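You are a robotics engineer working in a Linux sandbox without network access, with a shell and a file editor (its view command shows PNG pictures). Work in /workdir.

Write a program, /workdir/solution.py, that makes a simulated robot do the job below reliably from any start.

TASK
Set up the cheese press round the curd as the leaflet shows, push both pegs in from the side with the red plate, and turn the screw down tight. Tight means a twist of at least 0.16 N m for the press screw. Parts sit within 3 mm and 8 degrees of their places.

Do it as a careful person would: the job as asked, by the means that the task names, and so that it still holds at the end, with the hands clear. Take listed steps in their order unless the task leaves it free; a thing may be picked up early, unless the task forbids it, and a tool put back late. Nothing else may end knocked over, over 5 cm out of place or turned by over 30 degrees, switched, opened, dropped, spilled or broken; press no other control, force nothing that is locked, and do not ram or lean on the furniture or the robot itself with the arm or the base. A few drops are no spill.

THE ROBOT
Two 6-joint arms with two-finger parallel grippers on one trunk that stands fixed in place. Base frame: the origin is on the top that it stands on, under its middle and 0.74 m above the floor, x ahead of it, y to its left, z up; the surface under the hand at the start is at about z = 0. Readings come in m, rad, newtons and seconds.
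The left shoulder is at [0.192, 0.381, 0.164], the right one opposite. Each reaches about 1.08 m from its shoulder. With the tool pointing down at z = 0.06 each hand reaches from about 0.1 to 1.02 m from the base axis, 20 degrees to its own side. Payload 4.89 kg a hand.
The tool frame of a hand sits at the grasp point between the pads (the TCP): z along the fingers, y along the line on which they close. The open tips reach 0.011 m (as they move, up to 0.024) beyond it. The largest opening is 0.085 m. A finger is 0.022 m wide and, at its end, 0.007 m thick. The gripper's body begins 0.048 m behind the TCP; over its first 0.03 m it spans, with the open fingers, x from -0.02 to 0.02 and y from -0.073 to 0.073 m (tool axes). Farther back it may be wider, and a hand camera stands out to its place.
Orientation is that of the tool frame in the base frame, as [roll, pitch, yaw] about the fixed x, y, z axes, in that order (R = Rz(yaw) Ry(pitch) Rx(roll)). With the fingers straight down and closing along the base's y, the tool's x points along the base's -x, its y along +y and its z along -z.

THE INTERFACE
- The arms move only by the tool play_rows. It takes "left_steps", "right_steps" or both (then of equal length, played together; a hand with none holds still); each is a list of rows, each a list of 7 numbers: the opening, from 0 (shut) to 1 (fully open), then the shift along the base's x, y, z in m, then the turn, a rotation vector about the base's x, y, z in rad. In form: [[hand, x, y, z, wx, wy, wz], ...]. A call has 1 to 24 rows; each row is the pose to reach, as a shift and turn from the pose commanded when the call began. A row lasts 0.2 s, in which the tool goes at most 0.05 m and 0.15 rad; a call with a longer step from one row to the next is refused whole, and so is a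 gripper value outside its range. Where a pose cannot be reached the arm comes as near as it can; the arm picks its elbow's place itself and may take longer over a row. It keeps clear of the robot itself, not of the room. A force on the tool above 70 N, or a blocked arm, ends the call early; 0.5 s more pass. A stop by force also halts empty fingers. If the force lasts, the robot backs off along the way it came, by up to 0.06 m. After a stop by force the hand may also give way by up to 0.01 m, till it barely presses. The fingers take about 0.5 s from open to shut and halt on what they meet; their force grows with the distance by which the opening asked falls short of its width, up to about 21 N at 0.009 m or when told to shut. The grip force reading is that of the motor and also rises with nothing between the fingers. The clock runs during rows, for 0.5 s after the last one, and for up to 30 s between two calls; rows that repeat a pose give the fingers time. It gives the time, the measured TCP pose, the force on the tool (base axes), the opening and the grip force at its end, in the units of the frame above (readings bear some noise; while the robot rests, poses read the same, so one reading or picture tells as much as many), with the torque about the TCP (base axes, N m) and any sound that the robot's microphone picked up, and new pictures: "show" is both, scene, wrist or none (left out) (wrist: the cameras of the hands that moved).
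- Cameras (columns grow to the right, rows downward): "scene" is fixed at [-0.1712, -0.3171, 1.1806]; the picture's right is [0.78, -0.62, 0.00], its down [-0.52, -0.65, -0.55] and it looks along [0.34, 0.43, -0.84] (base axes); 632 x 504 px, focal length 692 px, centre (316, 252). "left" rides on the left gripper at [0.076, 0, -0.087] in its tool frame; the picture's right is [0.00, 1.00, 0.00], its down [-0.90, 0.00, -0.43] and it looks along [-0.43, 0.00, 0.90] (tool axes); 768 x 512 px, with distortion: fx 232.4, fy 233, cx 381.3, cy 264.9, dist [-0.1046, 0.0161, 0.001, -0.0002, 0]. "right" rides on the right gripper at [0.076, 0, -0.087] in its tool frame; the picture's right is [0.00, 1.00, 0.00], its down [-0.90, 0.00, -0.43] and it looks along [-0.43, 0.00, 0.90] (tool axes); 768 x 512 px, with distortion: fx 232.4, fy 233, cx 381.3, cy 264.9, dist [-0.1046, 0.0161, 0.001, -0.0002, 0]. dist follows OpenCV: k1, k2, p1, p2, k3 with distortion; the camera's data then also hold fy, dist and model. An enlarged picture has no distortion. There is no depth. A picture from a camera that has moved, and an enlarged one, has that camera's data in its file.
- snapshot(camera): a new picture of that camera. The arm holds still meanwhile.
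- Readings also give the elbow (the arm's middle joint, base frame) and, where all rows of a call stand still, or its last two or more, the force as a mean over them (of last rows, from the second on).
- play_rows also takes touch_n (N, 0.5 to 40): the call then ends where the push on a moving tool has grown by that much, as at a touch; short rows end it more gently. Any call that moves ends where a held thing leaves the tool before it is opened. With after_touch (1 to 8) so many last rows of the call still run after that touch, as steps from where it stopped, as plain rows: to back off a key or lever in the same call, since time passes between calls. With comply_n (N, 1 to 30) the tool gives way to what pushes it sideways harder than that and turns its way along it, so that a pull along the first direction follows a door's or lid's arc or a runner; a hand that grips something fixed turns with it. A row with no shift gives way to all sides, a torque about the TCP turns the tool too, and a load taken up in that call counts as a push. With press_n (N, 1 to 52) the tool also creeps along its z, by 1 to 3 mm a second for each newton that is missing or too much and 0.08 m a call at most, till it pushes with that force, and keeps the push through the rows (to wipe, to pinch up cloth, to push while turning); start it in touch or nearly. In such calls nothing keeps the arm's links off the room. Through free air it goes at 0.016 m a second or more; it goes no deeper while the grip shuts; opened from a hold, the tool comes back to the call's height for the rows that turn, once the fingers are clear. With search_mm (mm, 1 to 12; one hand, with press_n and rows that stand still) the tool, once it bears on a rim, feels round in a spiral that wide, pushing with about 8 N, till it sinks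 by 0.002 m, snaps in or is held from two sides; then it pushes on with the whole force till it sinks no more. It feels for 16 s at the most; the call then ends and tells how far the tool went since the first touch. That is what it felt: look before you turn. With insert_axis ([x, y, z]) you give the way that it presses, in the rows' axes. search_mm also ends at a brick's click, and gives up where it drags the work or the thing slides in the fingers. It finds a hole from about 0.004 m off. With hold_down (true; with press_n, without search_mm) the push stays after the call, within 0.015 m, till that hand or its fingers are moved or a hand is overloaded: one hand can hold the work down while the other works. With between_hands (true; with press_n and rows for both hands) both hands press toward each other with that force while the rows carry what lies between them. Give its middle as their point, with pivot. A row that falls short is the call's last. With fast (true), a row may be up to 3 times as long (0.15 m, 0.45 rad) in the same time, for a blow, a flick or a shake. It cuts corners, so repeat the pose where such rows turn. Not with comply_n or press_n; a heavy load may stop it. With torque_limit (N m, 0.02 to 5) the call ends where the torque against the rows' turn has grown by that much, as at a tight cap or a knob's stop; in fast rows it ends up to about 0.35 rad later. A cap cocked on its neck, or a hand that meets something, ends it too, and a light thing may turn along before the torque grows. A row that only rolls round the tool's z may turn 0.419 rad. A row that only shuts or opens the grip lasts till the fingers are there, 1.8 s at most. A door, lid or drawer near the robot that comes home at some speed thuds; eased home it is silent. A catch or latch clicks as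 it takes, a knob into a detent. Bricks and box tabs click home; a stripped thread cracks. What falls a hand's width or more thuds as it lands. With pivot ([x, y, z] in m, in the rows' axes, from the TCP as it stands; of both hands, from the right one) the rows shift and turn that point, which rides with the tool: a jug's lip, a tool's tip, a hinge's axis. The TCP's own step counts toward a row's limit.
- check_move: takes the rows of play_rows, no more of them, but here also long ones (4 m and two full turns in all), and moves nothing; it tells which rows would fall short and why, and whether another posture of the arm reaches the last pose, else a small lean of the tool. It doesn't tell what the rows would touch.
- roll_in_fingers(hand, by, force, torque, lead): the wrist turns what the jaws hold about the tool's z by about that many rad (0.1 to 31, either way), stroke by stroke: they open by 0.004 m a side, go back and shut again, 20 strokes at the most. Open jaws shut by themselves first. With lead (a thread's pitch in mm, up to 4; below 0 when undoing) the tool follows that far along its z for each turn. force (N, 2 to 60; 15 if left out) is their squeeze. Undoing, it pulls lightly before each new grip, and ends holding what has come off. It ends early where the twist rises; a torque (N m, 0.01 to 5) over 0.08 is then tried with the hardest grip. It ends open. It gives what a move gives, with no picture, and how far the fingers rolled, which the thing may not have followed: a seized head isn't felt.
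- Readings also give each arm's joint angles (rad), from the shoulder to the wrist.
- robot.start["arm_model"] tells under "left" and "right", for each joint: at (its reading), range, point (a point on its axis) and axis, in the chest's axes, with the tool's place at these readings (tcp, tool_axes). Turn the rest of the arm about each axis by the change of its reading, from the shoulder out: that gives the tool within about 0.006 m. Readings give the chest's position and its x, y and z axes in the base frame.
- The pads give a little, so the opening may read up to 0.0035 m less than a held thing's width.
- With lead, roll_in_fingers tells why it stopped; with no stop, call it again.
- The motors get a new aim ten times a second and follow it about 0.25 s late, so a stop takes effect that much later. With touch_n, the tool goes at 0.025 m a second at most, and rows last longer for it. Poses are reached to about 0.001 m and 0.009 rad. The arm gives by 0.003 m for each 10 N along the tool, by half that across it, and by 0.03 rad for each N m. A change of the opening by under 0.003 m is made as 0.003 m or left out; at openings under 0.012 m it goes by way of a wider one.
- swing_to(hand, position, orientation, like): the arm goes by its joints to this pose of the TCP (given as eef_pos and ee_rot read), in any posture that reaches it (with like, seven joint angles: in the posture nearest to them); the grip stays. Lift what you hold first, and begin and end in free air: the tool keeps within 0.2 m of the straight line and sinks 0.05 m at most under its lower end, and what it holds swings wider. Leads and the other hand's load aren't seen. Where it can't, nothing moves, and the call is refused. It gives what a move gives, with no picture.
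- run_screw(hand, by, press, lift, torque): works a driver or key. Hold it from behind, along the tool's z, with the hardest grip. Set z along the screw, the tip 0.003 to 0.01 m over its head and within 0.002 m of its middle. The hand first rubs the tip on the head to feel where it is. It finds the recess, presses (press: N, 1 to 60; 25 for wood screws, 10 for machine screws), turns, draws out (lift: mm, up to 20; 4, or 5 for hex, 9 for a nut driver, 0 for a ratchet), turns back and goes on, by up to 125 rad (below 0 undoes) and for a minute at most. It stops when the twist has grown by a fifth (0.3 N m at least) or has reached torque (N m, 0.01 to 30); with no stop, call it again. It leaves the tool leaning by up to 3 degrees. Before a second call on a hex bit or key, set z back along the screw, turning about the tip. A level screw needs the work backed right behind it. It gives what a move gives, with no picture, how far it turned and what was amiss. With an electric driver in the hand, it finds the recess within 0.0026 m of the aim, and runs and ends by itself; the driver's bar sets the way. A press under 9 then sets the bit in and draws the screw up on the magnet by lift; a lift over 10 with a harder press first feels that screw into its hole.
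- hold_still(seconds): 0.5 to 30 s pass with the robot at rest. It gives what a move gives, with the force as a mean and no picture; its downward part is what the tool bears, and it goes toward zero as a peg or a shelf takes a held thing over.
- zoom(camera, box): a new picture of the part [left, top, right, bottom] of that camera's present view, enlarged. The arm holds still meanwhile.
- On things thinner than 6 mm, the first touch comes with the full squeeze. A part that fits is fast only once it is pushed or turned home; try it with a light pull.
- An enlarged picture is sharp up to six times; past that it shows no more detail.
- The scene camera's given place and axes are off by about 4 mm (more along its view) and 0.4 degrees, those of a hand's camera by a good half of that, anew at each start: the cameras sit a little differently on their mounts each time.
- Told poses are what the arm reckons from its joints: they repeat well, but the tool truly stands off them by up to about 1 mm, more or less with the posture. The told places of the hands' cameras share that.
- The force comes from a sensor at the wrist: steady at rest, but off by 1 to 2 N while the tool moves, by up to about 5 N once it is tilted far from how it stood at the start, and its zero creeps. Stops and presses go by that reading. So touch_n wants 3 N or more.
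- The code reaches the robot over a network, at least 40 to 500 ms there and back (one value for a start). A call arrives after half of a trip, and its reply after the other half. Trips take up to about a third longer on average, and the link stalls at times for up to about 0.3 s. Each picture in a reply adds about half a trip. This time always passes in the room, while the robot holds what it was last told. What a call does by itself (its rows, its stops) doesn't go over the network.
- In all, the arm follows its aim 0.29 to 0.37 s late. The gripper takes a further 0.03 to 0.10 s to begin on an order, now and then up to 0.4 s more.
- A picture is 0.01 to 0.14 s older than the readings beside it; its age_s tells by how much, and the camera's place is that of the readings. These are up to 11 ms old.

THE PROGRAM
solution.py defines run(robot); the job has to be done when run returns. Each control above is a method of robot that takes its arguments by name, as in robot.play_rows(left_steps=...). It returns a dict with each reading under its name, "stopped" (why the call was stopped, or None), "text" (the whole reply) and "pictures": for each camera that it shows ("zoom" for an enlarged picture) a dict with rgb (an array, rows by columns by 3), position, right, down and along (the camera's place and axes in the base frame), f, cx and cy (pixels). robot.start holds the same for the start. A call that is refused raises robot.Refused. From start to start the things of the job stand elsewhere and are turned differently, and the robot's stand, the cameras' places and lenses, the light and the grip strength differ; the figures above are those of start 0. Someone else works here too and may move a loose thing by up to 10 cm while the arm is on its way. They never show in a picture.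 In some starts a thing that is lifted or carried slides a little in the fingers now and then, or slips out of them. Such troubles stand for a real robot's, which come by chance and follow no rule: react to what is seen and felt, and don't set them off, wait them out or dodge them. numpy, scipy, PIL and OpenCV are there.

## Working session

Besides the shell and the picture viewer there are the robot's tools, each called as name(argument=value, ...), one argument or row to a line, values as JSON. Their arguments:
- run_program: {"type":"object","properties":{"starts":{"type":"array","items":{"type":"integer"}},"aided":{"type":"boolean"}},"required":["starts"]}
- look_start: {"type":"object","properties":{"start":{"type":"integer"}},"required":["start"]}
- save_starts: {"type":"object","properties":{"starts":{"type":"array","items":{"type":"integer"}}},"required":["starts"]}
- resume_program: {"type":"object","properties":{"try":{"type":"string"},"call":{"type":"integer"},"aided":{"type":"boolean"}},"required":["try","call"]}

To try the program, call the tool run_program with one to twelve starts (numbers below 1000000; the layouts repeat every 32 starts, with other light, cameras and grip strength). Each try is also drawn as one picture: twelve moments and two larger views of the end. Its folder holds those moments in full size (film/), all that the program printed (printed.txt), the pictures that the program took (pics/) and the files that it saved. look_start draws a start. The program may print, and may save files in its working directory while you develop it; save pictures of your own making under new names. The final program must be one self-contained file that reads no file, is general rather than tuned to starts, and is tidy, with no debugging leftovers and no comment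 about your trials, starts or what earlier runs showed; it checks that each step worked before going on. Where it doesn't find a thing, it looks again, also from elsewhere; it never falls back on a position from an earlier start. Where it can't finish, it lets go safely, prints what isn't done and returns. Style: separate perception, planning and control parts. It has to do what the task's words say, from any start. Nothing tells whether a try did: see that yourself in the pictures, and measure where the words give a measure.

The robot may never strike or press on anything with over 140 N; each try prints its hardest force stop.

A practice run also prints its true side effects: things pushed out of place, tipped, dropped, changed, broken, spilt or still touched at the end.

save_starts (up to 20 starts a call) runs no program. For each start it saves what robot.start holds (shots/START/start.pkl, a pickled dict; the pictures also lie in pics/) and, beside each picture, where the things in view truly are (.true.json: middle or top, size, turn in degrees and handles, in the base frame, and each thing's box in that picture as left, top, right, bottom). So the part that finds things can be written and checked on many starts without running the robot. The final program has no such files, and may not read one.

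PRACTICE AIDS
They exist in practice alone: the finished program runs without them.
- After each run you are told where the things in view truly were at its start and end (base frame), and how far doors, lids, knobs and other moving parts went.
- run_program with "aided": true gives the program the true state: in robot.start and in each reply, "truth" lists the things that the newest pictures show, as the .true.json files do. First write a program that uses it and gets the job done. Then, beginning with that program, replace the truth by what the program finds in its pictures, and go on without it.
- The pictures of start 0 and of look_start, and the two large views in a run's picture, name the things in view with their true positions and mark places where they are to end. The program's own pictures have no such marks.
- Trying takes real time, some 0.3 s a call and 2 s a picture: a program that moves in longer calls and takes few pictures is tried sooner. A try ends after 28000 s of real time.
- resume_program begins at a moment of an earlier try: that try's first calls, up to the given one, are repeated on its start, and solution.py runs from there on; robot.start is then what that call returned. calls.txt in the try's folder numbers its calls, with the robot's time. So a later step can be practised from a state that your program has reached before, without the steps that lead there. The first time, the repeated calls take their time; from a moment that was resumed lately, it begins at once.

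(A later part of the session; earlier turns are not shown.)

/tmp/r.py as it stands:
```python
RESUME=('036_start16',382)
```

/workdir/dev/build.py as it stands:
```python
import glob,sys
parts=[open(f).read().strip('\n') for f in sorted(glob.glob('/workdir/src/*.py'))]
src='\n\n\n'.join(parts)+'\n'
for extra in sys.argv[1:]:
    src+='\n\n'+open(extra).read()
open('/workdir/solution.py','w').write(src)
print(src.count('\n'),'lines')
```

```bash
cd /workdir; cp solution.py /tmp/plain_043.py; echo "RESUME=('041_start102',388)" > /tmp/r.py; python dev/build.py /tmp/r.py dev/spy.py; cat src/80_skills.py
```

```text
3178 lines
# ======================================================================================
# Control: handling the parts
# ======================================================================================

CURD_GAP, KNOB_GAP = 0.051, 0.066

# Twists of the press screw in N m: where it begins to bear, and what it is tightened to.
SNUG, TIGHT = 0.08, 0.26


def carrying_speed(arm):
    return 0.4 if arm.load.thing.kind == "curd" else 0.7


def observe(arm, thing):
    """Looks at a loose thing from where the hand is, and for it if it isn't where it was."""
    scene, views = arm.rig.scene, [arm.look(thing.corners, 0.012)]
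    if scene.refit(thing, views, least=SURE) < SURE and not scene.relocate(thing, views + [arm.look()]):
        where, thing.T = thing.middle, None
        raise Trouble(f"the {thing.kind} is not where it was seen", where)


def close_in(arm, thing, tool):
    """Brings the open fingers round a thing, looking at it on the way; tells whether it lay as planned."""
    hold = inverse(grasp_frame(thing)) @ tool
    arm.move_to(tool @ shift(0, 0, -STANDOFF))
    observe(arm, thing)
    if not close_to(grasp_frame(thing) @ hold, tool, 4 * MM, 0.07):
        return False
    arm.go(grasp_frame(thing) @ hold @ shift(0, 0, -0.035), 0.4)
    observe(arm, thing)
    if not close_to(grasp_frame(thing) @ hold, tool, 5 * MM, 0.09):
        arm.withdraw()
        return False
    tool = grasp_frame(thing) @ hold
    arm.go(tool @ shift(0, 0, -0.028), 0.3)
    touched = arm.go(tool, 0.08, touch_n=5)
    if distance(arm.tool, tool) > 2.5 * MM:
        raise (Trouble(f"the fingers met something beside the {thing.kind}", thing.middle) if touched
               else OutOfReach(f"the {arm.name} arm stopped short of the {thing.kind}"))
    return True


def approach(arm, thing, grasp, tool):
    """Closes in on a thing, from another side if it turns out to lie otherwise."""
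    arm.grip(grasp.gap)
    for _ in range(3):
        with arm.heading_for(tool):
            if close_in(arm, thing, tool):
                return
        cost, tool = best_pick(arm, thing, grasp)
        if not np.isfinite(cost):
            break
    raise Trouble(f"the {thing.kind} has to be taken another way")


def take(arm, thing, grasp, tool):
    """Picks a thing up and measures how it sits in the hand."""
    approach(arm, thing, grasp, tool)
    held, where = inverse(arm.tool) @ thing.T, thing.middle
    arm.grip(CURD_GAP if thing.kind == "curd" else 0.0)
    if thing.kind != "curd" and not -(8 if thing.kind == "screw" else 4) * MM < arm.gap - grasp.width < 3 * MM:
        arm.grip(grasp.gap)
        raise Trouble(f"the fingers did not shut on the {thing.kind} as they should", where)
    if thing.kind == "post" and abs(arm.gap - grasp.width) > 1.1 * MM:
        held = held @ tipped(90, Z)
    arm.load, arm.first_hold, arm.first_gap = Load(thing, held), held, arm.gap
    thing.T, thing.held = None, True
    start = arm.aim
    if arm.go(shift(0.014 * Z) @ start, 0.1, touch_n=12):
        arm.go(start, 0.1, touch_n=12)
        let_go(arm)
        raise Trouble(f"the {thing.kind} is caught on something", where)
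    arm.go(shift(LIFT * Z) @ start, 0.4)
    measure_load(arm, [look_at_load(arm)])


def look_at_load(arm):
    return arm.look(apply(arm.tool @ arm.load.T, skin_of(arm.load.thing.kind)[0][::7]), 0.012)


def measure_load(arm, views):
    """Updates how the load sits in the hand, from views taken where the hand is now."""
    thing = arm.load.thing
    holds = [arm.first_hold] + [arm.load.T] * (not close_to(arm.load.T, arm.first_hold, 3 * MM, 0.05))
    sighting = fit_held(thing.kind, [arm.tool @ T for T in holds], arm.tool, arm.gap, views, arm.rig.scene.scenery())
    if arm.load_astray or max(sighting.score, sighting.support - 0.3) < 0.4:
        raise arm.lost() if thing.kind == "curd" else Trouble(f"the {thing.kind} has shifted in the hand")
    arm.load = Load(thing, inverse(arm.tool) @ sighting.T)


def sight_place(arm, place):
    """Measures the load and the press afresh; gives the place as it then turns out."""
    scene, thing = arm.rig.scene, arm.load.thing
    skin = skin_of(thing.kind)[0][::7]
    points = apply(arm.tool @ arm.load.T, skin)
    leading = points[points @ place.way > (points @ place.way).max() - 0.03]
    views = [arm.look(np.vstack([leading, leading + (place.T[:3, 3] - (arm.tool @ arm.load.T)[:3, 3]) / 2]), 0.012),
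             arm.look(np.vstack([points, scene.base.corners]))] + [look_at_load(arm) for _ in range(thing.kind == "screw")]
    measure_load(arm, views)
    carried = arm.tool @ arm.load.T
    if place.side is not None:
        load = [(thing.body, carried)]
        if not scene.press_stands(views, load) and not scene.relocate_press(views + [arm.look()], load):
            raise Trouble("the base is not where it was seen", scene.base.middle)
        for support in supports_of(scene, thing.kind, place.side):
            scene.refit(support, views, 0.0015, 0.5, load)
        place = place_of(scene, thing.kind, place.side)
    return turned_like(place, thing.kind, carried)


def tool_for(arm, place, back):
    """The tool's pose that holds the load `back` short of its place."""
    return shift(-back * place.way) @ place.T @ inverse(arm.load.T)


def hover(arm, place):
    """Carries the load to just before its place; gives that place as last seen."""
    for _ in range(4):
        cost, place = best_place(arm, arm.load, arm.gap, place)
        if not np.isfinite(cost):
            break
        with arm.heading_for(tool_for(arm, place, 0)):
            arm.move_to(tool_for(arm, place, place.entry + HOVER), carrying_speed(arm))
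        place = sight_place(arm, place)
        if close_to(tool_for(arm, place, place.entry + HOVER), arm.aim, 8 * MM, 0.08):
            return place
    raise Trouble(f"the {arm.load.thing.kind} can't be brought to its place as it is held")


def push_in(arm, place, aside):
    """Moves the load into its place, harder if it sticks; gives how far short of home it ends."""
    kind = arm.load.thing.kind
    arm.go(shift(aside) @ tool_for(arm, place, place.entry - 2 * MM), 0.2)
    if kind == "curd":
        arm.go(tool_for(arm, place, 0.7 * MM), 0.08)
    further = MM if kind == "peg" else 7 * MM
    for force in FITS[kind].pushes if place.side is not None else FITS[kind].pushes[:1]:
        arm.go(shift(aside) @ tool_for(arm, place, -further), 0.05, touch_n=force)
        if misfit(kind, arm.tool @ arm.load.T, place)[0] < 1.5 * MM:
            break
    return misfit(kind, arm.tool @ arm.load.T, place)[0]


def insert(arm, place, attempt):
    """From just before its place, moves the load home; where it won't go, backs out again. Tells whether it is home."""
    kind, clear = arm.load.thing.kind, arm.aim
    arm.go(tool_for(arm, place, place.entry), 0.3)
    place = sight_place(arm, place)
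    if close_to(tool_for(arm, place, place.entry), arm.aim, 4 * MM, 0.05):
        aside = place.T[:3, :3] @ apply(turn(Z, 2.1 * attempt), 0.7 * MM * X) * (attempt > 1)
        if push_in(arm, place, aside) < (FITS[kind].slack * MM if place.side is not None else 0.01):
            return True
    arm.go(shift(((clear - arm.aim)[:3, 3] @ place.way) * place.way) @ arm.aim, 0.1)
    return False


def let_go(arm):
    """Opens the fingers and draws the hand back."""
    thing, held = arm.load
    thing.T, thing.held, arm.load = arm.tool @ held, False, None
    arm.grip(released_gap(thing.kind, CURD_WIDTH if thing.kind == "curd" else arm.gap))
    arm.go(arm.aim @ shift(0, 0, -0.025), 0.15)
    arm.go(arm.aim @ shift(0, 0, 0.025 - STANDOFF), 0.4)


def deliver(arm, place):
    """Takes the load to its place, lets go, and checks by eye how it sits."""
    scene, thing = arm.rig.scene, arm.load.thing
    for attempt in range(5):
        place = hover(arm, place)
        with arm.heading_for(tool_for(arm, place, 0)):
            if insert(arm, place, attempt):
                break
    else:
        raise Trouble(f"the {thing.kind} would not go into its place", place.T[:3, 3])
    let_go(arm)
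    if place.side is None:
        sunk = levelled(thing.kind, thing.T)
        thing.T = shift(-lowest_point(thing.kind, sunk) * Z) @ sunk
        observe(arm, thing)
    elif scene.refit(thing, [arm.look(thing.corners)], 0.003, 1.5) < DOUBTFUL or not seat(scene, thing):
        raise Trouble(f"the {thing.kind} does not seem to sit right", thing.middle)


def set_aside(arm):
    """Puts the load down on a free spot of the table, or else on what lies under it; gives where it then is.

    The load may not sit in the hand as believed, so it is carried slowly and lowered by touch from well above."""
    thing = arm.load.thing
    with suppress(Trouble):
        for spot in table_places(arm.rig.scene, thing, arm.tool[:3, 3]):
            cost, place = best_place(arm, arm.load, arm.gap, spot)
            if np.isfinite(cost) and arm.travel(tool_for(arm, place, HOVER + 1.2 * thing.body.radius), 0.35):
                break
    if not arm.load:
        return arm.tool[:3, 3]
    height = lowest_point(thing.kind, arm.tool @ arm.load.T)
    with suppress(OutOfReach):
        arm.go(shift((0.7 * MM - height if thing.kind == "curd" else -0.02 - height) * Z) @ arm.aim, 0.08, touch_n=4)
    let_go(arm)
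    return thing.middle


def drag_clear(rig, thing):
    """Bears on a lying thing with the shut finger tips and draws it out into the open; tells whether there was a way to."""
    for way in drags_for(rig.scene, thing)[:8]:
        chosen = best_hand(rig, lambda arm: best_drag(arm, thing, way))
        if chosen:
            arm, tool, parking = chosen
            arm.other.park(parking)
            arm.grip(0.0)
            with arm.heading_for(tool):
                if close_in(arm, thing, tool):
                    arm.go(shift(way) @ arm.aim, 0.12, press_n=4)
                    arm.aim, thing.T = arm.tool, shift(way) @ thing.T
                    arm.go(arm.aim @ shift(0, 0, -STANDOFF), 0.3)
            return True
    return False


def peg_gap(scene, peg):
    return misfit("peg", peg.T, place_of(scene, "peg", peg.side))[0]


def push_home(rig, peg):
    """Pushes a peg's head up to the beam with the shut fingers."""
    scene = rig.scene
    way = place_of(scene, "peg", peg.side).way
    chosen = best_hand(rig, lambda arm: best_push(arm, peg, way))
    if not chosen:
        raise Trouble("no hand can get behind the peg")
    arm, tool, parking = chosen
    arm.other.park(parking)
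    arm.grip(0.0)
    behind = shift(-(peg_gap(scene, peg) + 6 * MM) * way) @ tool
    with arm.heading_for(tool):
        arm.move_to(behind @ shift(0, 0, -0.05))
        arm.go(behind, 0.2)
        arm.go(shift(1.5 * MM * way) @ tool, 0.03, touch_n=4)
    arm.go(behind, 0.2)
    arm.go(behind @ shift(0, 0, -STANDOFF), 0.4)
    peg.T = shift(peg_gap(scene, peg) * way) @ peg.T
    go_to_viewpoint(arm, apply(peg.T, PEG_SHAFT * Z), 0.19, 0.0, 0.0)
    check_peg(arm, peg)


def check_peg(arm, peg):
    scene = arm.rig.scene
    views = [arm.look(peg.corners, 0.025)]
    for thing in supports_of(scene, "peg", peg.side):
        scene.refit(thing, views, 0.002, 0.3)
    if scene.refit(peg, views, 0.003, 0.5) < DOUBTFUL:
        raise Trouble("a peg is not where it was put", peg.middle)


def screw_gap(scene):
    """How far the screw's tip stands over the pressure block."""
    block = scene.fitted("block")
    return scene.fitted("screw").T[2, 3] - apply(block.T, block.body.high[2] * Z)[2]


def check_screw(arm, screw):
    scene, beam = arm.rig.scene, arm.rig.scene.fitted("beam")
    views = [arm.look(screw.corners), arm.look(beam.corners)]
    if min(scene.refit(beam, views, 0.002, 0.5), scene.refit(screw, views, 0.002, 3)) < DOUBTFUL:
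        raise Trouble("the screw is not where it was put", screw.middle)


def wind(arm, screw):
    """Grips the knob and turns it through a stroke; tells whether it came tight.

    The arm overruns a stop by torque, so near the end the knob is turned in small steps, with the twist read after each."""
    def screwed(angle):
        return shift(-angle * SCREW_PITCH / (2 * np.pi) * Z) @ start @ turn(Z, angle)

    start, first_roll, zero = arm.aim, arm.joints[5], arm.reading("moment")[2]
    arm.grip(0.0)
    angle, twist, small_steps = 0.0, 0.0, 4
    for _ in range(120):
        if twist > TIGHT or angle > STROKE - 0.02 or not 0.042 < arm.gap < 0.054:
            break
        if small_steps > 0 or twist > SNUG:
            angles, small_steps = [angle + 0.03] * 3, small_steps - 1
            stopped = arm.play([screwed(a) for a in angles])
        else:
            angles = np.minimum(np.arange(angle, STROKE, 0.1)[:24] + 0.1, STROKE)
            stopped = arm.play([screwed(a) for a in angles], torque_limit=SNUG)
        angle, twist = angles[-1], arm.reading("moment")[2] - zero
        if stopped:
            angle, small_steps = abs(arm.joints[5] - first_roll), 12
    arm.grip(KNOB_GAP)
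    screw.T = screwed(angle) @ inverse(start) @ screw.T
    if twist > TIGHT:
        return True
    if angle < STROKE - 0.02:
        raise Trouble("the fingers could not turn the screw's knob", screw.middle)
    arm.follow([[screwed(angle) @ turn(Z, -back) for back in np.linspace(0, angle, 4)]])
    return False


def tighten(rig):
    """Turns the screw down till it resists with the twist TIGHT."""
    scene, screw = rig.scene, rig.scene.fitted("screw")
    chosen = best_hand(rig, lambda arm: best_knob_grip(arm, screw, KNOB_GAP))
    if not chosen:
        raise Trouble("no hand can get at the screw")
    arm, tool, parking = chosen
    arm.other.park(parking)
    arm.grip(KNOB_GAP)
    arm.move_to(shift(STANDOFF * Z) @ tool)
    check_screw(arm, screw)
    tool = knob_pose(screw, tool)
    arm.go(shift(0.03 * Z) @ tool, 0.3)
    if arm.go(tool, 0.08, touch_n=5):
        raise Trouble("the fingers met the screw's knob", screw.middle)
    strokes = int((max(screw_gap(scene), 0) + 4 * MM) / (SCREW_PITCH * STROKE / (2 * np.pi))) + 1
    tight = any(wind(arm, screw) for _ in range(strokes))
    arm.go(shift(STANDOFF * Z) @ arm.aim, 0.3)
    check_screw(arm, screw)
    if not tight:
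        raise Trouble("the screw did not come tight", screw.middle)
    if screw_gap(scene) > 6 * MM:
        raise Trouble("the screw is stuck above the block", screw.middle)
```

resume_program(
  try="041_start102",
  call=388,
  aided=true,
)

```text
start 102: the program ran to its end; ended at 3202 s after 589 calls; force stops 0; side effects: none; picture: runs/043_start102/film.png
truly, at the start (base frame, m): cheese press base middle [0.339, 0.014, 0.021], turned -91.0 degrees; press post middle [0.297, -0.171, 0.096], turned -4.0 degrees; locking peg middle [0.349, -0.207, 0.007], turned 16.0 degrees; press post middle [0.14, -0.2, 0.096], turned -24.0 degrees; locking peg middle [0.353, -0.376, 0.006], turned 121.0 degrees; whey dish middle [0.145, 0.224, 0.012], turned 101.0 degrees; drainer middle [0.249, 0.362, 0.009], turned 104.0 degrees; round curd middle [0.385, 0.435, 0.018], turned -180.0 degrees; mould hoop middle [0.381, 0.228, 0.026], turned 29.0 degrees; pressure block middle [0.456, -0.108, 0.013], turned -80.0 degrees; cross beam middle [0.143, 0.009, 0.015], turned -66.0 degrees; press screw middle [0.466, 0.089, 0.016], turned 72.0 degrees; leaflet middle [0.624, 0.052, 0.133], turned -89.0 degrees; gingerbread man middle [0.46, -0.445, 0.045], turned -90.0 degrees; post holder middle [0.445, -0.24, 0.017], turned -90.0 degrees; curd saucer middle [0.41, 0.335, 0.004], turned -90.0 degrees
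truly, at the end (base frame, m): cheese press base middle [0.339, 0.014, 0.021], turned -91.0 degrees; press post middle [0.338, -0.074, 0.107], turned -91.0 degrees; locking peg middle [0.337, 0.102, 0.182], turned -91.0 degrees; press post middle [0.34, 0.102, 0.107], turned 89.0 degrees; locking peg middle [0.333, -0.074, 0.182], turned -90.0 degrees; whey dish middle [0.338, 0.013, 0.048], turned 101.0 degrees; drainer middle [0.339, 0.013, 0.049], turned 43.0 degrees; round curd middle [0.339, 0.014, 0.063], turned 110.0 degrees; mould hoop middle [0.34, 0.014, 0.071], turned -2.0 degrees; follower middle [0.34, 0.014, 0.097], turned 139.0 degrees; pressure block middle [0.339, 0.014, 0.115], turned -81.0 degrees; cross beam middle [0.339, 0.014, 0.169], turned -91.0 degrees; press screw middle [0.339, 0.014, 0.173], turned 68.0 degrees; door gable middle [0.475, -0.575, 0.059], turned -90.0 degrees; side wall middle [0.375, -0.575, 0.038], turned -90.0 degrees; garden board middle [0.38, -0.815, 0.011], turned -90.0 degrees
trouble: the right arm could not go all the way
trouble: the right arm could not go all the way
trouble: no way was found to take the peg where it lay
trouble: no way was found to take the peg where it lay
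trouble: the right arm could not go all the way
trouble: the right arm could not go all the way
trouble: the right arm could not go all the way
trouble: no way was found to take the peg where it lay
trouble: no way was found to take the peg where it lay
trouble: no way was found to take the peg where it lay
trouble: no way was found to take the peg where it lay
trouble: no way was found to take the peg where it lay
trouble: no way was found to take the peg where it lay
trouble: no way was found to take the peg where it lay
trouble: no way was found to take the peg where it lay
trouble: no way was found to take the peg where it lay
trouble: no way was found to take the peg where it lay
trouble: the left arm could not go all the way
trouble: the right arm could not go all the way
trouble: no way was found to take the peg where it lay
the press is set up, pegged and tight
```

```bash
cd /workdir; cut -c1-220 runs/043_start102/log.txt | grep -v "refit" | head -150
```

```text
[388 916s c1] -- look_again [ 0.386 -0.119  0.007]
[400 951s c22] == peg None
[400 951s c40] == peg None
[401 983s c41]     grip gap 0.0 f31.0
[407 996s c42]     go touch 5 -> False off[ 0.4  0.2 -0.3] F[-0.6 -0.4  1.1] gap 0.0
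[408 1001s c42]   SHORT [ -0.8   4.8 -11.1] [ 0.25 -0.07  2.68  2.6   1.16  0.2 ]
[409 1004s c42] TROUBLE the right arm could not go all the way
[409 1004s c58] == peg None
[409 1004s c74] == peg None
[410 1035s c75]     grip gap 0.0 f30.8
[416 1047s c76]     go touch 5 -> False off[-0.2 -0.4  0. ] F[-1.1 -0.2  0.4] gap 0.0
[417 1053s c76]   SHORT [ -2.    5.6 -12.2] [ 0.26 -0.07  2.67  2.57  1.16 -1.41]
[418 1055s c76] TROUBLE the right arm could not go all the way
[418 1055s c92] == peg None
[418 1055s c108] == peg None
[421 1094s c110]     grip gap 0.0 f35.4
[424 1104s c110] TROUBLE no way was found to take the peg where it lay
[424 1104s c110] -- look_again [ 0.38  -0.119  0.007]
[437 1144s c130] == peg None
[437 1144s c146] == peg None
[440 1184s c149]     grip gap 0.0 f35.0
[447 1201s c149]     go touch 5 -> False off[ 0.1 -0.3 -0.2] F[-0.4 -1.3  1.4] gap 0.0
[450 1212s c149] TROUBLE no way was found to take the peg where it lay
[450 1212s c149] -- look_again [ 0.22  -0.108  0.006]
[461 1239s c154] |     found | peg 0.95 [ 0.38 -0.12]
[461 1239s c169] == peg None
[461 1239s c185] == peg None
[462 1271s c186]     grip gap 0.0 f30.8
[468 1284s c186]     go touch 5 -> False off[-0.1 -0.3 -0.3] F[ 0.6 -0.2  0.7] gap 0.0
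[469 1288s c186]   SHORT [ -1.1   2.8 -13.8] [0.25 0.24 2.26 2.47 1.35 0.34]
[470 1290s c186] TROUBLE the right arm could not go all the way
[470 1290s c202] == peg None
[470 1290s c217] == peg None
[471 1322s c218]     grip gap 0.0 f30.9
[477 1334s c219]     go touch 5 -> False off[ 0.4 -0.6 -0.3] F[-0.4 -1.   0.8] gap 0.0
[478 1338s c219]   SHORT [ -1.6   5.7 -11.1] [ 0.14  0.24  2.32  2.54  1.15 -1.37]
[479 1340s c219] TROUBLE the right arm could not go all the way
[479 1340s c234] == peg None
[479 1340s c251] == peg None
[480 1372s c252]     grip gap 0.0 f31.0
[486 1383s c252]     go touch 5 -> False off[ 0.4 -0.  -0.2] F[ 0.1 -0.4  1.3] gap 0.0
[487 1388s c252]   SHORT [ -0.7   4.  -11.9] [0.18 0.24 2.29 2.5  1.2  0.24]
[488 1390s c252] TROUBLE the right arm could not go all the way
[488 1390s c270] == peg None
[488 1390s c288] == peg None
[489 1421s c289]     grip gap 0.0 f30.9
[492 1430s c289] TROUBLE no way was found to take the peg where it lay
[493 1434s c289] -- look_again [ 0.382 -0.118  0.006]
[503 1458s c311] == peg None
[503 1458s c328] == peg None
[505 1495s c329]     grip gap 0.0 f35.7
[512 1512s c330]     go touch 5 -> False off[-0.4  0.3  0. ] F[-0.5 -1.   1.4] gap 0.0
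[515 1523s c330] TROUBLE no way was found to take the peg where it lay
[516 1528s c330] -- look_again [ 0.222 -0.115  0.007]
[517 1528s c333]   TEXT arm would meet the other arm; short by 0.01 m and 0.0 rad) right_eef_pos: [0.4051, -0.7095, 0.4164] right_ee_rot: [-3.142, -0.002,
[517 1533s c333]   SHORT [-309.4 -692.3  -98. ] [1.09 0.46 1.29 1.38 1.62 1.1 ]
[522 1547s c340]   TEXT arm would meet the other arm; short by 0.037 m and 0.0 rad) right joints allow a turn about the tool's z of: [1.222, 0.0] chest po
[522 1555s c340]   SHORT [  0.3   0.4 164.1] [0.27 0.16 1.08 0.65 1.41 1.74]
[523 1555s c340]   TEXT arm would meet the other arm; short by 0.003 m and 0.0 rad) right joints allow a turn about the tool's z of: [1.222, 0.0] chest po
[523 1557s c340]   SHORT [  0.3   0.5 -38.9] [0.27 0.16 1.08 0.66 1.41 1.74]
[535 1588s c351] |     found | peg 0.86 [ 0.38 -0.11]
[535 1588s c370] == peg None
[535 1588s c389] == peg None
[536 1620s c390]     grip gap 0.0 f35.4
[542 1633s c391]     go touch 5 -> False off[-0.3 -0.1  0.3] F[-1.  -1.3  1.4] gap 0.0
[544 1640s c391] TROUBLE no way was found to take the peg where it lay
[544 1640s c391] -- look_again [ 0.454 -0.12   0.006]
[558 1688s c396] |     found | peg 0.84 [ 0.38 -0.11]
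[558 1688s c415] == peg None
[558 1688s c435] == peg None
[559 1720s c436]     grip gap 0.0 f30.9
[565 1731s c437]     go touch 5 -> False off[ 0.3 -0.3 -0.2] F[-0.4 -0.1  0.8] gap 0.0
[567 1738s c437] TROUBLE no way was found to take the peg where it lay
[567 1738s c437] -- look_again [ 0.454 -0.118  0.007]
[579 1774s c443] |     found | peg 0.91 [ 0.38 -0.11]
[579 1774s c465] == peg None
[579 1774s c488] == peg None
[580 1806s c489]     grip gap 0.0 f31.0
[586 1817s c490]     go touch 5 -> False off[ 0.4  0.1 -0.2] F[-0.9 -0.9  0.7] gap 0.0
[588 1824s c490] TROUBLE no way was found to take the peg where it lay
[588 1824s c490] -- look_again [ 0.454 -0.117  0.007]
[600 1859s c496] |     found | peg 0.93 [ 0.38 -0.11]
[600 1859s c518] == peg None
[600 1859s c541] == peg None
[601 1892s c542]     grip gap 0.0 f31.1
[607 1903s c543]     go touch 5 -> False off[-0.1 -0.  -0.4] F[ 0.2 -0.2  0.7] gap 0.0
[609 1910s c543] TROUBLE no way was found to take the peg where it lay
[609 1910s c543] -- look_again [ 0.454 -0.118  0.007]
[621 1945s c549] |     found | peg 0.86 [ 0.38 -0.11]
[621 1945s c571] == peg None
[621 1945s c593] == peg None
[622 1978s c594]     grip gap 0.0 f31.2
[628 1988s c595]     go touch 5 -> False off[ 0.4 -0.2 -0.2] F[ 0.2 -0.6  0.8] gap 0.0
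[630 1995s c595] TROUBLE no way was found to take the peg where it lay
[630 1995s c595] -- look_again [ 0.454 -0.118  0.007]
[642 2031s c600] |     found | peg 0.86 [ 0.38 -0.11]
[642 2031s c622] == peg None
[642 2031s c643] == peg None
[643 2063s c645]     grip gap 0.0 f31.4
[649 2075s c645]     go touch 5 -> False off[ 0.3 -0.2 -0.6] F[-0.2 -0.7  0.8] gap 0.0
[651 2082s c645] TROUBLE no way was found to take the peg where it lay
[651 2082s c645] -- look_again [ 0.454 -0.117  0.007]
[663 2118s c651] |     found | peg 0.84 [ 0.39 -0.11]
[663 2118s c674] == peg None
[663 2118s c695] == peg None
[666 2158s c697]     grip gap 0.0 f35.3
[673 2175s c697]     go touch 5 -> False off[-0.2  0.2 -0.2] F[-1.  -0.5  1.5] gap 0.0
[676 2187s c697] TROUBLE no way was found to take the peg where it lay
[677 2191s c697] -- look_again [ 0.226 -0.115  0.007]
[690 2235s c708]     relocate_press True
[690 2235s c713] |     found | peg 0.94 [ 0.39 -0.11]
[690 2235s c735] == peg None
[690 2235s c757] == peg None
[692 2271s c758]     grip gap 0.0 f35.2
[699 2289s c759]     go touch 5 -> False off[-0.4  0.4  0.2] F[-1.  -0.3  1.4] gap 0.0
[702 2301s c759] TROUBLE no way was found to take the peg where it lay
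[703 2305s c759] -- look_again [ 0.229 -0.114  0.007]
[704 2305s c764]   TEXT arm would meet the other arm; short by 0.008 m and 0.0 rad) right_eef_pos: [0.4053, -0.7098, 0.4163] right_ee_rot: [-3.142, 0.0, 2
[704 2311s c764]   SHORT [-316.6 -661.4 -100.2] [1.1  0.49 1.24 1.33 1.66 1.16]
[709 2326s c771]   TEXT arm would meet the other arm; short by 0.007 m and 0.0 rad) right joints allow a turn about the tool's z of: [1.222, 0.0] chest po
[709 2335s c771]   SHORT [  0.3  -0.5 175.7] [0.26 0.19 1.02 0.62 1.41 1.74]
[720 2363s c782] |     found | peg 0.95 [ 0.39 -0.11]
[720 2363s c803] == peg None
[720 2363s c823] == peg None
[721 2395s c824]     grip gap 0.0 f35.4
[728 2411s c824]     go touch 5 -> False off[ 0.  -0.5  0.4] F[-0.9 -0.3  1.7] gap 0.0
[730 2420s c824]   SHORT [ -1.4   5.  -12.6] [1.09 0.59 1.62 1.8  1.66 1.14]
[731 2422s c824] TROUBLE the left arm could not go all the way
[731 2422s c845] == peg None
[731 2422s c867] == peg None
[734 2466s c869]     grip gap 0.0 f31.3
[740 2479s c870]     go touch 5 -> False off[ 0.4 -0.5  0.2] F[ 0.5 -0.5  0.7] gap 0.0
[741 2484s c870]   SHORT [ -1.3   6.2 -13.7] [ 0.3  -0.04  2.68  2.65  1.16  0.26]
[742 2487s c870] TROUBLE the right arm could not go all the way
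[742 2487s c890] == peg None
[742 2487s c912] == peg None
[744 2523s c916]     grip gap 0.0 f35.3
[748 2534s c918] |     found | peg 0.96 [ 0.39 -0.12]
[748 2534s c918]     relocate True
[748 2534s c918] TROUBLE no way was found to take the peg where it lay
[748 2534s c918] -- look_again [ 0.386 -0.122  0.006]
[761 2579s c960] == peg peg left cost 11.66 g3.65 w61/79 tilt 15 side None at [ 0.386 -0.122  0.008] park -1.0
[770 2632s c960]     go touch 5 -> False off[-0.1 -0.1  0. ] F[-1.6  0.1  1.9] gap 79.2
[771 2633s c960]     grip gap 61.2 f43.9
[774 2637s c961]     held peg 0.96 d[ 0.3 -0.1 -0.2] r[  3.  -8. -21.] e[-0.  -1.1 -0. ]
[779 2654s c963]     held peg 0.96 d[-0.3  0.2  0.7] r[  5. -18. -18.] e[-0.6 -0.6 -0.5]
[782 2657s c963]     look covers 0.94 f204
[782 2657s c964]     held peg 0.96 d[-0.1  0.1  0.4] r[  5. -16. -20.] e[ 0.  -0.6 -0.5]
[784 2662s c964]     go touch 5 -> False off[ 0.6 -0.4  1.2] F[-0.8  0.2  1.2] gap 61.2
[784 2662s c964]   pushed peg [0.2 0.8 5.8]
```

```bash
cd /workdir; cat src/56_transfers.py; cat src/60_arm.py
```

```text
# ======================================================================================
# Planning: which hand takes which part, and how
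# ======================================================================================

STANDOFF, LIFT, HOVER = 0.075, 0.06, 0.02
STROKE = 5 * np.pi / 3

# The cost put on going on from a state that is a step forward, though no single transfer leads from it into the press.
UNPLANNED = 15.0

Transfer = namedtuple("Transfer", "cost arm thing grasp tool place parking")


def slide(poses, directions, distances):
    """For each pose, the poses shifted along its direction by the distances."""
    moved = np.repeat(poses[:, None], len(distances), 1)
    moved[..., :3, 3] += np.asarray(distances)[:, None] * np.reshape(directions, (-1, 1, 3))
    return moved


def best_tool(arm, tools, checks, leeway=0.0):
    """The cost and index of the best of the tool poses; each check is a mover and the lines it must pass."""
    room = np.where(tools[:, 2, 2] < 0.1, 1.0, -1.0)
    for mover, lines, credit in checks:
        live = room >= 0
        if live.any():
            found = mover.room_on(lines[live], leeway)
            room[live] = np.minimum(room[live], np.where(found < 0, found, found + credit))
    q = arm.kinematics.solve(tools)
    strain = (0.03 * np.abs(q[:, 5]) + 2 * np.maximum(np.abs(q[:, 5]) - 2.6, 0) + np.maximum(0.7 - q[:, 2], 0)
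              + 0.5 * np.minimum(np.abs(q[:, 5] - arm.joints[5]), 0.3))
    crowding = 1.5 * (1 - np.clip(room / 0.012, 0, 1)) ** 2 + (1.5 + len(arm.missed)) * np.maximum(1 - room / SCANT, 0)
    strain += sum(2.5 * (np.linalg.norm((tools - missed) * [0.1, 0.1, 0.1, 1], axis=(1, 2)) < 0.015) for missed in arm.missed)
    cost = np.where(room < 0, np.inf, crowding + strain + 0.8 * (1 + tools[:, 2, 2]) + 0.5 * np.abs(tools[:, 2, 1]))
    return cost.min(), int(np.argmin(cost))


def grasp_frame(thing):
    """A thing's pose, less the roll of a round thing that lies on its side."""
    T = thing.T
    return frame(T[:3, 3], T[:3, 2], Z) if thing.kind not in FOLDS and abs(T[2, 2]) < 0.9 else T


def best_pick(arm, thing, grasp):
    """The cost of the best way for an arm to take a thing with a grasp, and the tool's pose for it."""
    tools = grasp_frame(thing) @ symmetries(thing.kind) @ grasp.T
    tools = tools[(tools[:, 2, 2] < -0.35) & (np.abs(tools[:, 2, 1]) < 0.4)]
    if not len(tools):
        return np.inf, None
    cost, best = best_tool(arm, tools, [
        (arm.mover(grasp.gap, None, [thing]), slide(tools, -tools[:, :3, 2], np.linspace(0, STANDOFF, 7)), 0),
        (arm.mover(grasp.width, None, [thing]), tools[:, None], 0),
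        (arm.mover(grasp.width, Load(thing, inverse(grasp.T))), slide(tools, Z, np.linspace(LIFT, 0.025, 4)), 0.004)])
    return cost, tools[best]


def released_gap(kind, width):
    return min(width + 2 * FITS[kind].play * MM, FULL_GAP)


def best_place(arm, load, width, place):
    """The cost of the best way to bring a load to its place, and the place with the part turned to suit.

    A load that is already in the hand never sits quite as planned, and so gets some leeway."""
    turns = symmetries(load.thing.kind)
    tools = place.T @ turns @ inverse(load.T)
    opened = arm.mover(released_gap(load.thing.kind, width), None, [load.thing])
    cost, best = best_tool(arm, tools, [
        (opened, slide(tools, -tools[:, :3, 2], np.linspace(0, STANDOFF, 6)), 0),
        (arm.mover(width, None, [load.thing]), slide(tools, -place.way, np.linspace(0, place.entry, 5)), 0),
        (arm.mover(width, load), slide(tools, -place.way, [place.entry + HOVER]), 0.004)], 2.5 * MM * (load is arm.load))
    return cost, place._replace(T=place.T @ turns[best])


def plan_transfer(arms, things, places, failed=()):
    """The best way of taking one of the things to one of the places, or None; `failed` ones cost more."""
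    best = None
    for grasp in grasps_for(things[0].kind):
        if best and grasp.cost > best.cost - 0.6:
            break
        for arm, thing in itertools.product(arms, things):
            cost, tool = best_pick(arm, thing, grasp)
            cost += grasp.cost + sum(0.4 + 0.8 * (t.grasp.T is grasp.T) + 0.8 * np.allclose(t.parking, arm.other.planned_parking)
                                     for t in failed if t.arm is arm and t.thing is thing)
            for place in places:
                if cost < (best.cost if best else np.inf):
                    far = distance(tool, place.T) + np.linalg.norm(place.T[:2, 3] - arm.kinematics.base[:2])
                    total = cost + 0.3 * far + best_place(arm, Load(thing, inverse(grasp.T)), grasp.width, place)[0]
                    if total < (best.cost if best else np.inf):
                        best = Transfer(total, arm, thing, grasp, tool, place, arm.other.planned_parking)
    return best


@contextmanager
def imagined(thing, T):
    """Within this, a thing is taken to be somewhere else, or nowhere."""
    true, thing.T = thing.T, T
    try:
        yield
    finally:
        thing.T = true


def uprightness(thing):
    return abs(thing.T[2, 2]) if thing.kind in REVERSIBLE else thing.T[2, 2]


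def can_pick(arms, thing):
    return any(np.isfinite(best_pick(arm, thing, grasp)[0]) for grasp in grasps_for(thing.kind) for arm in arms)


def plan_staging(arms, scene, thing, sequel, failed):
    """A transfer of a thing to a spot on the table, or None. Its cost includes `sequel()`, that of going on from there."""
    if can_pick(arms, thing):
        for spot in table_places(scene, thing, (thing.middle + scene.base.middle) / 2):
            transfer = plan_transfer(arms, [thing], [spot], failed)
            if transfer:
                with imagined(thing, spot.T):
                    cost = transfer.cost + sequel()
                if np.isfinite(cost):
                    return transfer._replace(cost=cost)
    return None


def plan_step(rig, kind, failed):
    """The next transfer towards fitting a part of this kind: into the press, to a handier spot, or of what is in its way."""
    scene, arms = rig.scene, rig.ready_arms
    loose = scene.loose()
    things, places = [part for part in loose if part.kind == kind], open_places(scene, kind)

    def direct():
        return plan_transfer(arms, things, places, failed)

    def direct_cost():
        transfer = direct()
        return transfer.cost if transfer else np.inf

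    def staged():
        def restaged(thing):
            righted = uprightness(thing) + 0.25
            return plan_staging(arms, scene, thing, lambda: min(direct_cost(), UNPLANNED if uprightness(thing) > righted else np.inf),
                                failed)

        return next(filter(None, map(restaged, things)), None)

    def cleared():
        def outlook():
            return min(direct_cost(), UNPLANNED) if any(can_pick(arms, thing) for thing in things) else np.inf

        def gap_to(blocker):
            return min(np.linalg.norm(blocker.middle - thing.middle) for thing in things + [scene.base])

        as_it_is = outlook()
        for blocker in sorted((part for part in loose if part not in things), key=gap_to)[:5]:
            with imagined(blocker, None):
                blocks = outlook() < as_it_is - 2
            transfer = blocks and plan_staging(arms, scene, blocker, outlook, failed)
            if transfer:
                return transfer
        return None

    options = []
    for extra, least, plan in ((0.0, 1.0, direct), (1.5, 3.0, staged), (2.5, 5.0, cleared)):
        for further, pans in ((0.0, Arm.PARKING), (2.5, Arm.PARKING_FAR_OUT)):
            if things and all(cost > extra + further + least for cost, _ in options):
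                with rig.arms_parked(pans):
                    transfer = plan()
                options += [(transfer.cost + extra + further, transfer)] if transfer else []
    return min(options, key=lambda option: option[0])[1] if options else None


def best_hand(rig, plan):
    """The arm for which `plan(arm)`, a cost and a tool pose, comes out best, with that pose and the other arm's parking."""
    for pans in (Arm.PARKING, Arm.PARKING_FAR_OUT):
        with rig.arms_parked(pans):
            options = [(*plan(arm), arm, arm.other.planned_parking) for arm in rig.ready_arms]
        cost, tool, arm, parking = min(options, key=lambda option: option[0] + 0.5 * distance(option[1], option[2].tool))
        if np.isfinite(cost):
            return arm, tool, parking
    return None


def best_push(arm, peg, way):
    """The cost of the best pose in which the shut finger tips meet the head of a peg that is home, and that pose."""
    head = apply(place_of(arm.rig.scene, "peg", peg.side).T, PEG_LENGTH * Z) - 2 * MM * Z
    tools = []
    for tilt, side in itertools.product(np.radians([15, 35, 0, 55]), (1, -1)):
        R = frame((0, 0, 0), np.sin(tilt) * way - np.cos(tilt) * Z, -side * way)
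        tools.append(shift(head - apply(R, [-side * 0.011, 0, finger_reach(0)])) @ R)
    tools, mover = np.array(tools), arm.mover(0, None, [peg])
    behind = shift(-(FITS["peg"].slack + 6) * MM * way) @ tools
    cost, best = best_tool(arm, tools, [(mover, slide(tools, -way, np.linspace(0, 0.03, 4)), 0),
                                                   (mover, slide(behind, -tools[:, :3, 2], np.linspace(0, STANDOFF, 5)), 0)])
    return cost, tools[best]


def drags_for(scene, thing):
    """Shifts along the table that would bring a long thing that lies in a corner out into the open, the best first."""
    points = apply(thing.T, skin_of(thing.kind)[0][::5])
    if thing.kind not in ("peg", "screw", "post", "beam") or np.ptp(points[:, 2]) > 0.06:
        return []

    def room(shifts):
        moved = points + np.array(shifts)[:, None]
        edges = np.minimum(moved[..., 0] + 0.03, scene.left_edge - 0.02 - moved[..., 1])
        return np.min([scene.distance(moved, 0.06, [thing]), edges] + [capsule.depth(moved) for capsule in scene.stand], 0)

    def merit(way):
        return np.minimum(room([way + high * Z for high in (0, 0.06, 0.12)]), 0.06).mean() - 0.03 * np.linalg.norm(way)

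    along = unit(thing.T[:3, 0 if thing.kind == "beam" else 2] * [1, 1, 0])
    ways = [far * apply(turn(Z, k * np.pi / 4), along) for k in range(0, 8, 1 if thing.kind in FOLDS else 4)
            for far in (0.025, 0.045, 0.07, 0.11, 0.16)]
    least = min(room([0 * X]).min(), 0) - 2 * MM
    return sorted((way for way in ways if room(np.linspace(0 * X, way, 12)).min() > least and merit(way) > merit(0 * X)),
                  key=merit, reverse=True)


def best_drag(arm, thing, way):
    """The cost of the best pose in which the shut finger tips bear on top of a thing to draw it along, and that pose."""
    points, normals, _ = skin_of(thing.kind)
    points, normals = apply(thing.T, points), normals @ thing.T[:3, :3].T
    tops = np.flatnonzero((normals[:, 2] > 0.78) & (points[:, 2] > 0.8 * points[:, 2].max())
                          & (np.linalg.norm((points - thing.middle)[:, :2], axis=1) < 0.04))
    tools = np.array([frame(points[i], -normals[i], way) @ tipped(yaw, Z) @ tipped(lean, Y)
                      @ shift(-0.011 * np.sign(lean), aside, -finger_reach(0))
                      for i in np.random.default_rng(0).permutation(tops)[:16] for yaw in (0, 90, 180, 270)
                      for lean, aside in ((0, 0), (0, -0.004), (0, 0.004), (-25, 0), (25, 0), (-45, 0), (45, 0))])
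    if not len(tools):
        return np.inf, thing.T
    beside, backing = arm.mover(0, None, [thing]), np.linspace(0.005, STANDOFF, 5)
    cost, best = best_tool(arm, tools, [(beside, slide(tools, way, np.linspace(0, 1, 9)), 0),
                                        (arm.mover(0, None), slide(tools, -tools[:, :3, 2], backing), 0.004),
                                        (beside, slide(shift(way) @ tools, -tools[:, :3, 2], backing), 0)])
    return cost, tools[best]


def knob_pose(screw, orientation):
    """The tool's pose, turned as given, in which the pads lie beside the screw's knob."""
    return pose(orientation[:3, :3], apply(screw.T, (SCREW_KNOB + 0.009) * Z))


def best_knob_grip(arm, screw, gap):
    """The cost of turning the screw's knob from above with this arm, and the tool's pose at the start of a stroke."""
    tools = knob_pose(screw, TOOL_DOWN) @ symmetries("screw")
    roll = np.nan_to_num(arm.kinematics.solve(tools)[:, 5] * arm.kinematics.mirror[1], nan=np.pi)
    room = arm.mover(gap, None, [screw]).room_on(slide(tools, Z, np.linspace(-0.01, STANDOFF, 6)))
    free = np.sum((room >= 0) & (np.abs(roll) < STROKE / 2 + 0.14)) > 20
    return 0.0 if free else np.inf, tools[np.argmin(np.abs(roll + STROKE / 2))]
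# ======================================================================================
# Control: the arms
# ======================================================================================


class Trouble(Exception):
    """A step did not go as planned; `where` is the spot that wants a new look."""

    def __init__(self, what, where=None):
        super().__init__(what)
        self.where = where


class OutOfReach(Trouble):
    """The robot would not take an arm where it was asked to go."""


class Slipped(Trouble):
    """A part has left the hand."""


class Unfinished(Exception):
    """The job can't be brought to its end."""


class Arm:
    """One arm with its gripper and camera. `aim` is the pose that its last command leads to."""

    # Angles of the first joint that take the arm out of the other one's way, the best first.
    PARKING = (-1.0, -1.3, -0.7, -0.4, -0.1, 0.2, 0.6)
    PARKING_FAR_OUT = (-2.15, -1.9, -1.6, -1.3, 0.3, 0.6)

    def __init__(self, rig, name):
        self.rig, self.name = rig, name
        self.kinematics = Kinematics(rig.state["arm_model"][name], rig.state["chest position"])
        self.camera = Camera(rig.state["pictures"][name])
        self.aim, self.opening = self.tool, FULL_GAP
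        self.load, self.first_hold, self.first_gap = None, None, None
        self.planned_parking, self.missed = None, []

    def reading(self, what):
        return np.array(self.rig.state[f"{self.name}_{what}"], float)

    @property
    def tool(self):
        return pose(Rotation.from_euler("xyz", self.reading("ee_rot")).as_matrix(), self.reading("eef_pos"))

    @property
    def joints(self):
        limits = self.kinematics.limits
        return np.clip(self.reading("joint angles")[Kinematics.JOINTS], limits[:, 0] + 1e-3, limits[:, 1] - 1e-3)

    @property
    def gap(self):
        return float(self.reading("finger_gap"))

    @property
    def empty(self):
        """Whether the fingers have shut on nothing or, left ajar for a soft thing, press on nothing."""
        return self.gap < 2 * MM or self.reading("grasp_force") < 0.45

    @property
    def load_astray(self):
        """Whether the fingers have shut further on their load, which must then have slid a long way in them."""
        return self.first_gap - self.gap > (8 if self.load.thing.kind == "screw" else 3) * MM

    @property
    def other(self):
        return next(arm for arm in self.rig.arms if arm is not self)

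    def capsules(self, q=None):
        """The links and the hand's bulk as capsules."""
        q = self.joints if q is None else q
        T = self.kinematics.forward(q)
        hand = [((0, 0, -0.15), (0, 0, -0.1), 0.043), ((0, -0.045, -0.07), (0, 0.045, -0.07), 0.03),
                ((0, -0.04, -0.01), (0, 0.04, -0.01), 0.03), ((-0.04, 0, -0.1), (0.085, 0, -0.1), 0.028)]
        rods = arm_capsules(self.kinematics, q) + [(apply(T, a), apply(T, b), r) for a, b, r in hand]
        return [Capsule(*rod, OTHER_BERTH) for rod in rods]

    def mover(self, gap, load, ignore=()):
        """This arm in the scene, with the other one where it stands or is about to be parked."""
        return Mover(self.rig.scene, self.kinematics, gap, load, ignore, self.other.capsules(self.other.planned_parking))

    def play(self, poses, **options):
        """One call through these poses; gives why it stopped, or None."""
        rows = [[min(max(self.opening / FULL_GAP, 0.0), 1.0), *(T[:3, 3] - self.aim[:3, 3]), *rotvec_between(self.aim, T)]
                for T in poses]
        settles = len(poses) > 1 and poses[-1] is poses[-2] and distance(self.aim, poses[-1]) > 1.5 * MM
        stopped = self.rig.call("play_rows", **{f"{self.name}_steps": np.array(rows).tolist()}, **options)["stopped"]
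        if not stopped and not close_to(self.tool, poses[-1], 0.012, 0.1):
            stopped = "fell short"
        self.aim = self.tool if stopped else blend(poses[-1], self.tool, 0.6 * settles)
        return stopped

    def follow(self, legs, speed=1.0, **options):
        """Goes along legs of closely spaced poses, pausing at their ends; tells whether a touch ended it."""
        rows, last = [], self.aim
        for leg in legs:
            poses = [T for A, B in zip([last] + list(leg), leg) for T in line(A, B, 0.005 * speed, 0.02 * speed)]
            for T, after in zip(poses, poses[1:]):
                if (distance(last, after) > 0.044 * speed
                        or np.linalg.norm(rotvec_between(last, after)) > 0.135 * min(2 * speed, 1)):
                    rows.append(T)
                    last = T
            last = poses[-1]
            rows += [last, last]
        while rows:
            count = next(n for n in range(min(len(rows), 24), 0, -1)
                         if all(np.linalg.norm(rotvec_between(self.aim, T)) < 2.8 for T in rows[:n]))
            way, rows = [self.aim] + rows[:count], rows[count:]
            stopped = self.play(way[1:], **options)
            unsteady = stopped and "left the tool" in stopped
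            if unsteady:
                self.grip(self.opening)
            if self.load and self.empty:
                raise self.lost()
            if stopped and "as much as was asked" in stopped:
                return True
            if unsteady:
                raise Trouble(f"the {self.name} hand's grip was unsteady")
            if stopped:
                where = self.tool[:3, 3]
                self.retrace(way)
                if stopped == "fell short":
                    raise OutOfReach(f"the {self.name} arm could not go all the way")
                raise Trouble(f"the {self.name} arm was stopped: {stopped}", where)
        return False

    def retrace(self, way):
        """Goes a few centimetres back along a way on which the arm was stopped."""
        way = way[:1] + [T for A, B in zip(way, way[1:]) for T in line(A, B, 0.01, 0.05)]
        reached = int(np.argmin([distance(T, self.aim) + 0.1 * np.linalg.norm(rotvec_between(T, self.aim)) for T in way]))
        back = way[max(reached - 5, 0):reached + 1][::-1]
        self.play((line(self.aim, back[0], 0.02, 0.1) + back[1:])[:24])

    def go(self, T, speed=1.0, **options):
        return self.follow([[T]], speed, **options)

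    def lost(self):
        """Notes that the load has left the hand."""
        thing, where = self.load.thing, apply(self.tool @ self.load.T, self.load.thing.body.middle)
        thing.held, self.load = False, None
        return Slipped(f"the {thing.kind} slipped out of the {self.name} hand", where)

    def grip(self, opening):
        """Sets the opening and waits for the fingers; a soft thing that gives way may end a call early."""
        self.opening = opening
        for _ in range(3):
            if not self.play([self.aim] * 3):
                break

    def route_to(self, T):
        q, mover = self.kinematics.solve(T), self.mover(self.gap, self.load)
        return mover.route(self.joints, q) if mover.room(q)[0] > -2 * MM else None

    def travel(self, T, speed=1.0):
        """Goes to a pose by a free route; tells whether it got there."""
        legs = self.route_to(T)
        if legs is not None:
            legs = [list(self.kinematics.chain(leg)["tool"][1:]) for leg in legs] or [[T]]
            legs[-1][-1] = T
            with suppress(OutOfReach):
                if self.load and not self.load_astray and len(legs) > 1:
                    self.follow(legs[:-1], speed)
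                    legs = legs[-1:]
                    if self.load_astray:
                        raise Trouble(f"the {self.load.thing.kind} has shifted in the hand")
                self.follow(legs, speed)
                return True
        return False

    def move_to(self, T, speed=1.0):
        if not self.travel(T, speed):
            raise OutOfReach(f"the {self.name} arm found no free route")

    @contextmanager
    def heading_for(self, T):
        """If within this the arm does not get where it should, the pose is noted as one to avoid."""
        try:
            yield
        except OutOfReach:
            self.missed.append(T)
            raise

    def withdraw(self):
        """Backs the hand out of a tight spot, the way that gains most room without touching anything."""
        ways = [Z, -self.aim[:3, 2]] + ([(self.aim @ self.load.T)[:3, 2]] if self.load and self.load.thing.kind == "peg" else [])
        lines = slide(np.array([self.aim] * len(ways)), np.array(ways), np.linspace(0, STANDOFF, 11))
        rooms = self.mover(self.gap, self.load).room(self.kinematics.solve(lines.reshape(-1, 4, 4))).reshape(len(ways), -1)
        merit = np.where(np.cumprod(rooms > min(rooms[0, 0], 0) - 2.5 * MM, 1), np.minimum(rooms, 0.02), -1.0)
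        merit += 0.05 * np.minimum(rooms.min(1, keepdims=True), 0)
        way, step = np.unravel_index(np.argmax(merit), merit.shape)
        if step:
            with suppress(OutOfReach):
                self.go(lines[way, step], 0.12, touch_n=10)

    def raised_at(self, pans):
        """A raised posture at the first of these pans to which the arm can swing, or None: a standing post may bar its shoulder."""
        mover = Mover(self.rig.scene, self.kinematics, self.gap, self.load)
        for pan, (far, high) in itertools.product(pans, ((0.33, 0.42), (0.2, 0.45))):
            q = self.kinematics.from_polar(np.array([[pan, far, high, 0, 0, 0]]))[0]
            if mover.room(q)[0] > SCANT and mover.route(self.joints, q, (SCANT,), thorough=False) is not None:
                return q
        return None

    def can_face(self, spot):
        x, y, _ = (spot - self.kinematics.base) * self.kinematics.mirror
        return self.raised_at([np.arctan2(y, x) - 0.2]) is not None

    def parking(self, pans=PARKING):
        """The best posture out of the way that this arm can get to."""
        q = self.raised_at(pans)
        return self.joints if q is None else q

    def park(self, q=None):
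        """Makes way for the other arm; tells whether it could."""
        q = self.parking() if q is None else q
        return np.abs(q - self.joints).max() < 0.03 or self.travel(self.kinematics.forward(q))

    def view(self, picture):
        screens = [(capsule, np.eye(4)) for capsule in self.rig.scene.stand]
        for arm in self.rig.arms:
            capsules = arm.capsules()
            screens += [(capsule, np.eye(4)) for capsule in (capsules[:4] if arm is self else capsules[:8] + capsules[10:])]
            screens.append((gripper_body(round(arm.gap / MM)), arm.tool))
        return View(picture, self.camera, self.tool @ CAMERA_MOUNT, {arm.name: arm.tool for arm in self.rig.arms}, screens)

    def look(self, points=None, margin=0.008):
        """A view from the hand's camera: enlarged round the points, or else of all that lies clear of the fingers."""
        if points is not None:
            points = np.vstack([points + s * margin * axis for axis in np.eye(3) for s in (-1, 1)])
            points = apply(inverse(self.tool @ CAMERA_MOUNT), points)
        picture = self.rig.robot.zoom(camera=self.name, box=self.camera.box_round(points))["pictures"]["zoom"]
        if points is None:
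            self.camera.learn_table(picture["rgb"])
        return self.view(picture)


class Rig:
    """The robot: its latest readings, both arms and the scene before it."""

    def __init__(self, robot):
        self.robot, self.state = robot, dict(robot.start)
        self.arms = [Arm(self, name) for name in ("left", "right")]
        self.scene = Scene([arm.kinematics.base for arm in self.arms])

    @property
    def ready_arms(self):
        """The arms whose cameras are calibrated, if there are any."""
        return [arm for arm in self.arms if arm.camera.calibrated] or self.arms

    def call(self, control, **arguments):
        try:
            reply = getattr(self.robot, control)(**arguments)
        except self.robot.Refused as refusal:
            raise Trouble(f"a move was refused: {refusal}") from refusal
        self.state.update(reply)
        return reply

    @contextmanager
    def arms_parked(self, pans):
        """Within this, each arm is planned as if the other one had made way."""
        for arm, q in [(arm, arm.parking(pans)) for arm in self.arms]:
            arm.planned_parking = q
        try:
            yield
        finally:
            for arm in self.arms:
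                arm.planned_parking = None
```

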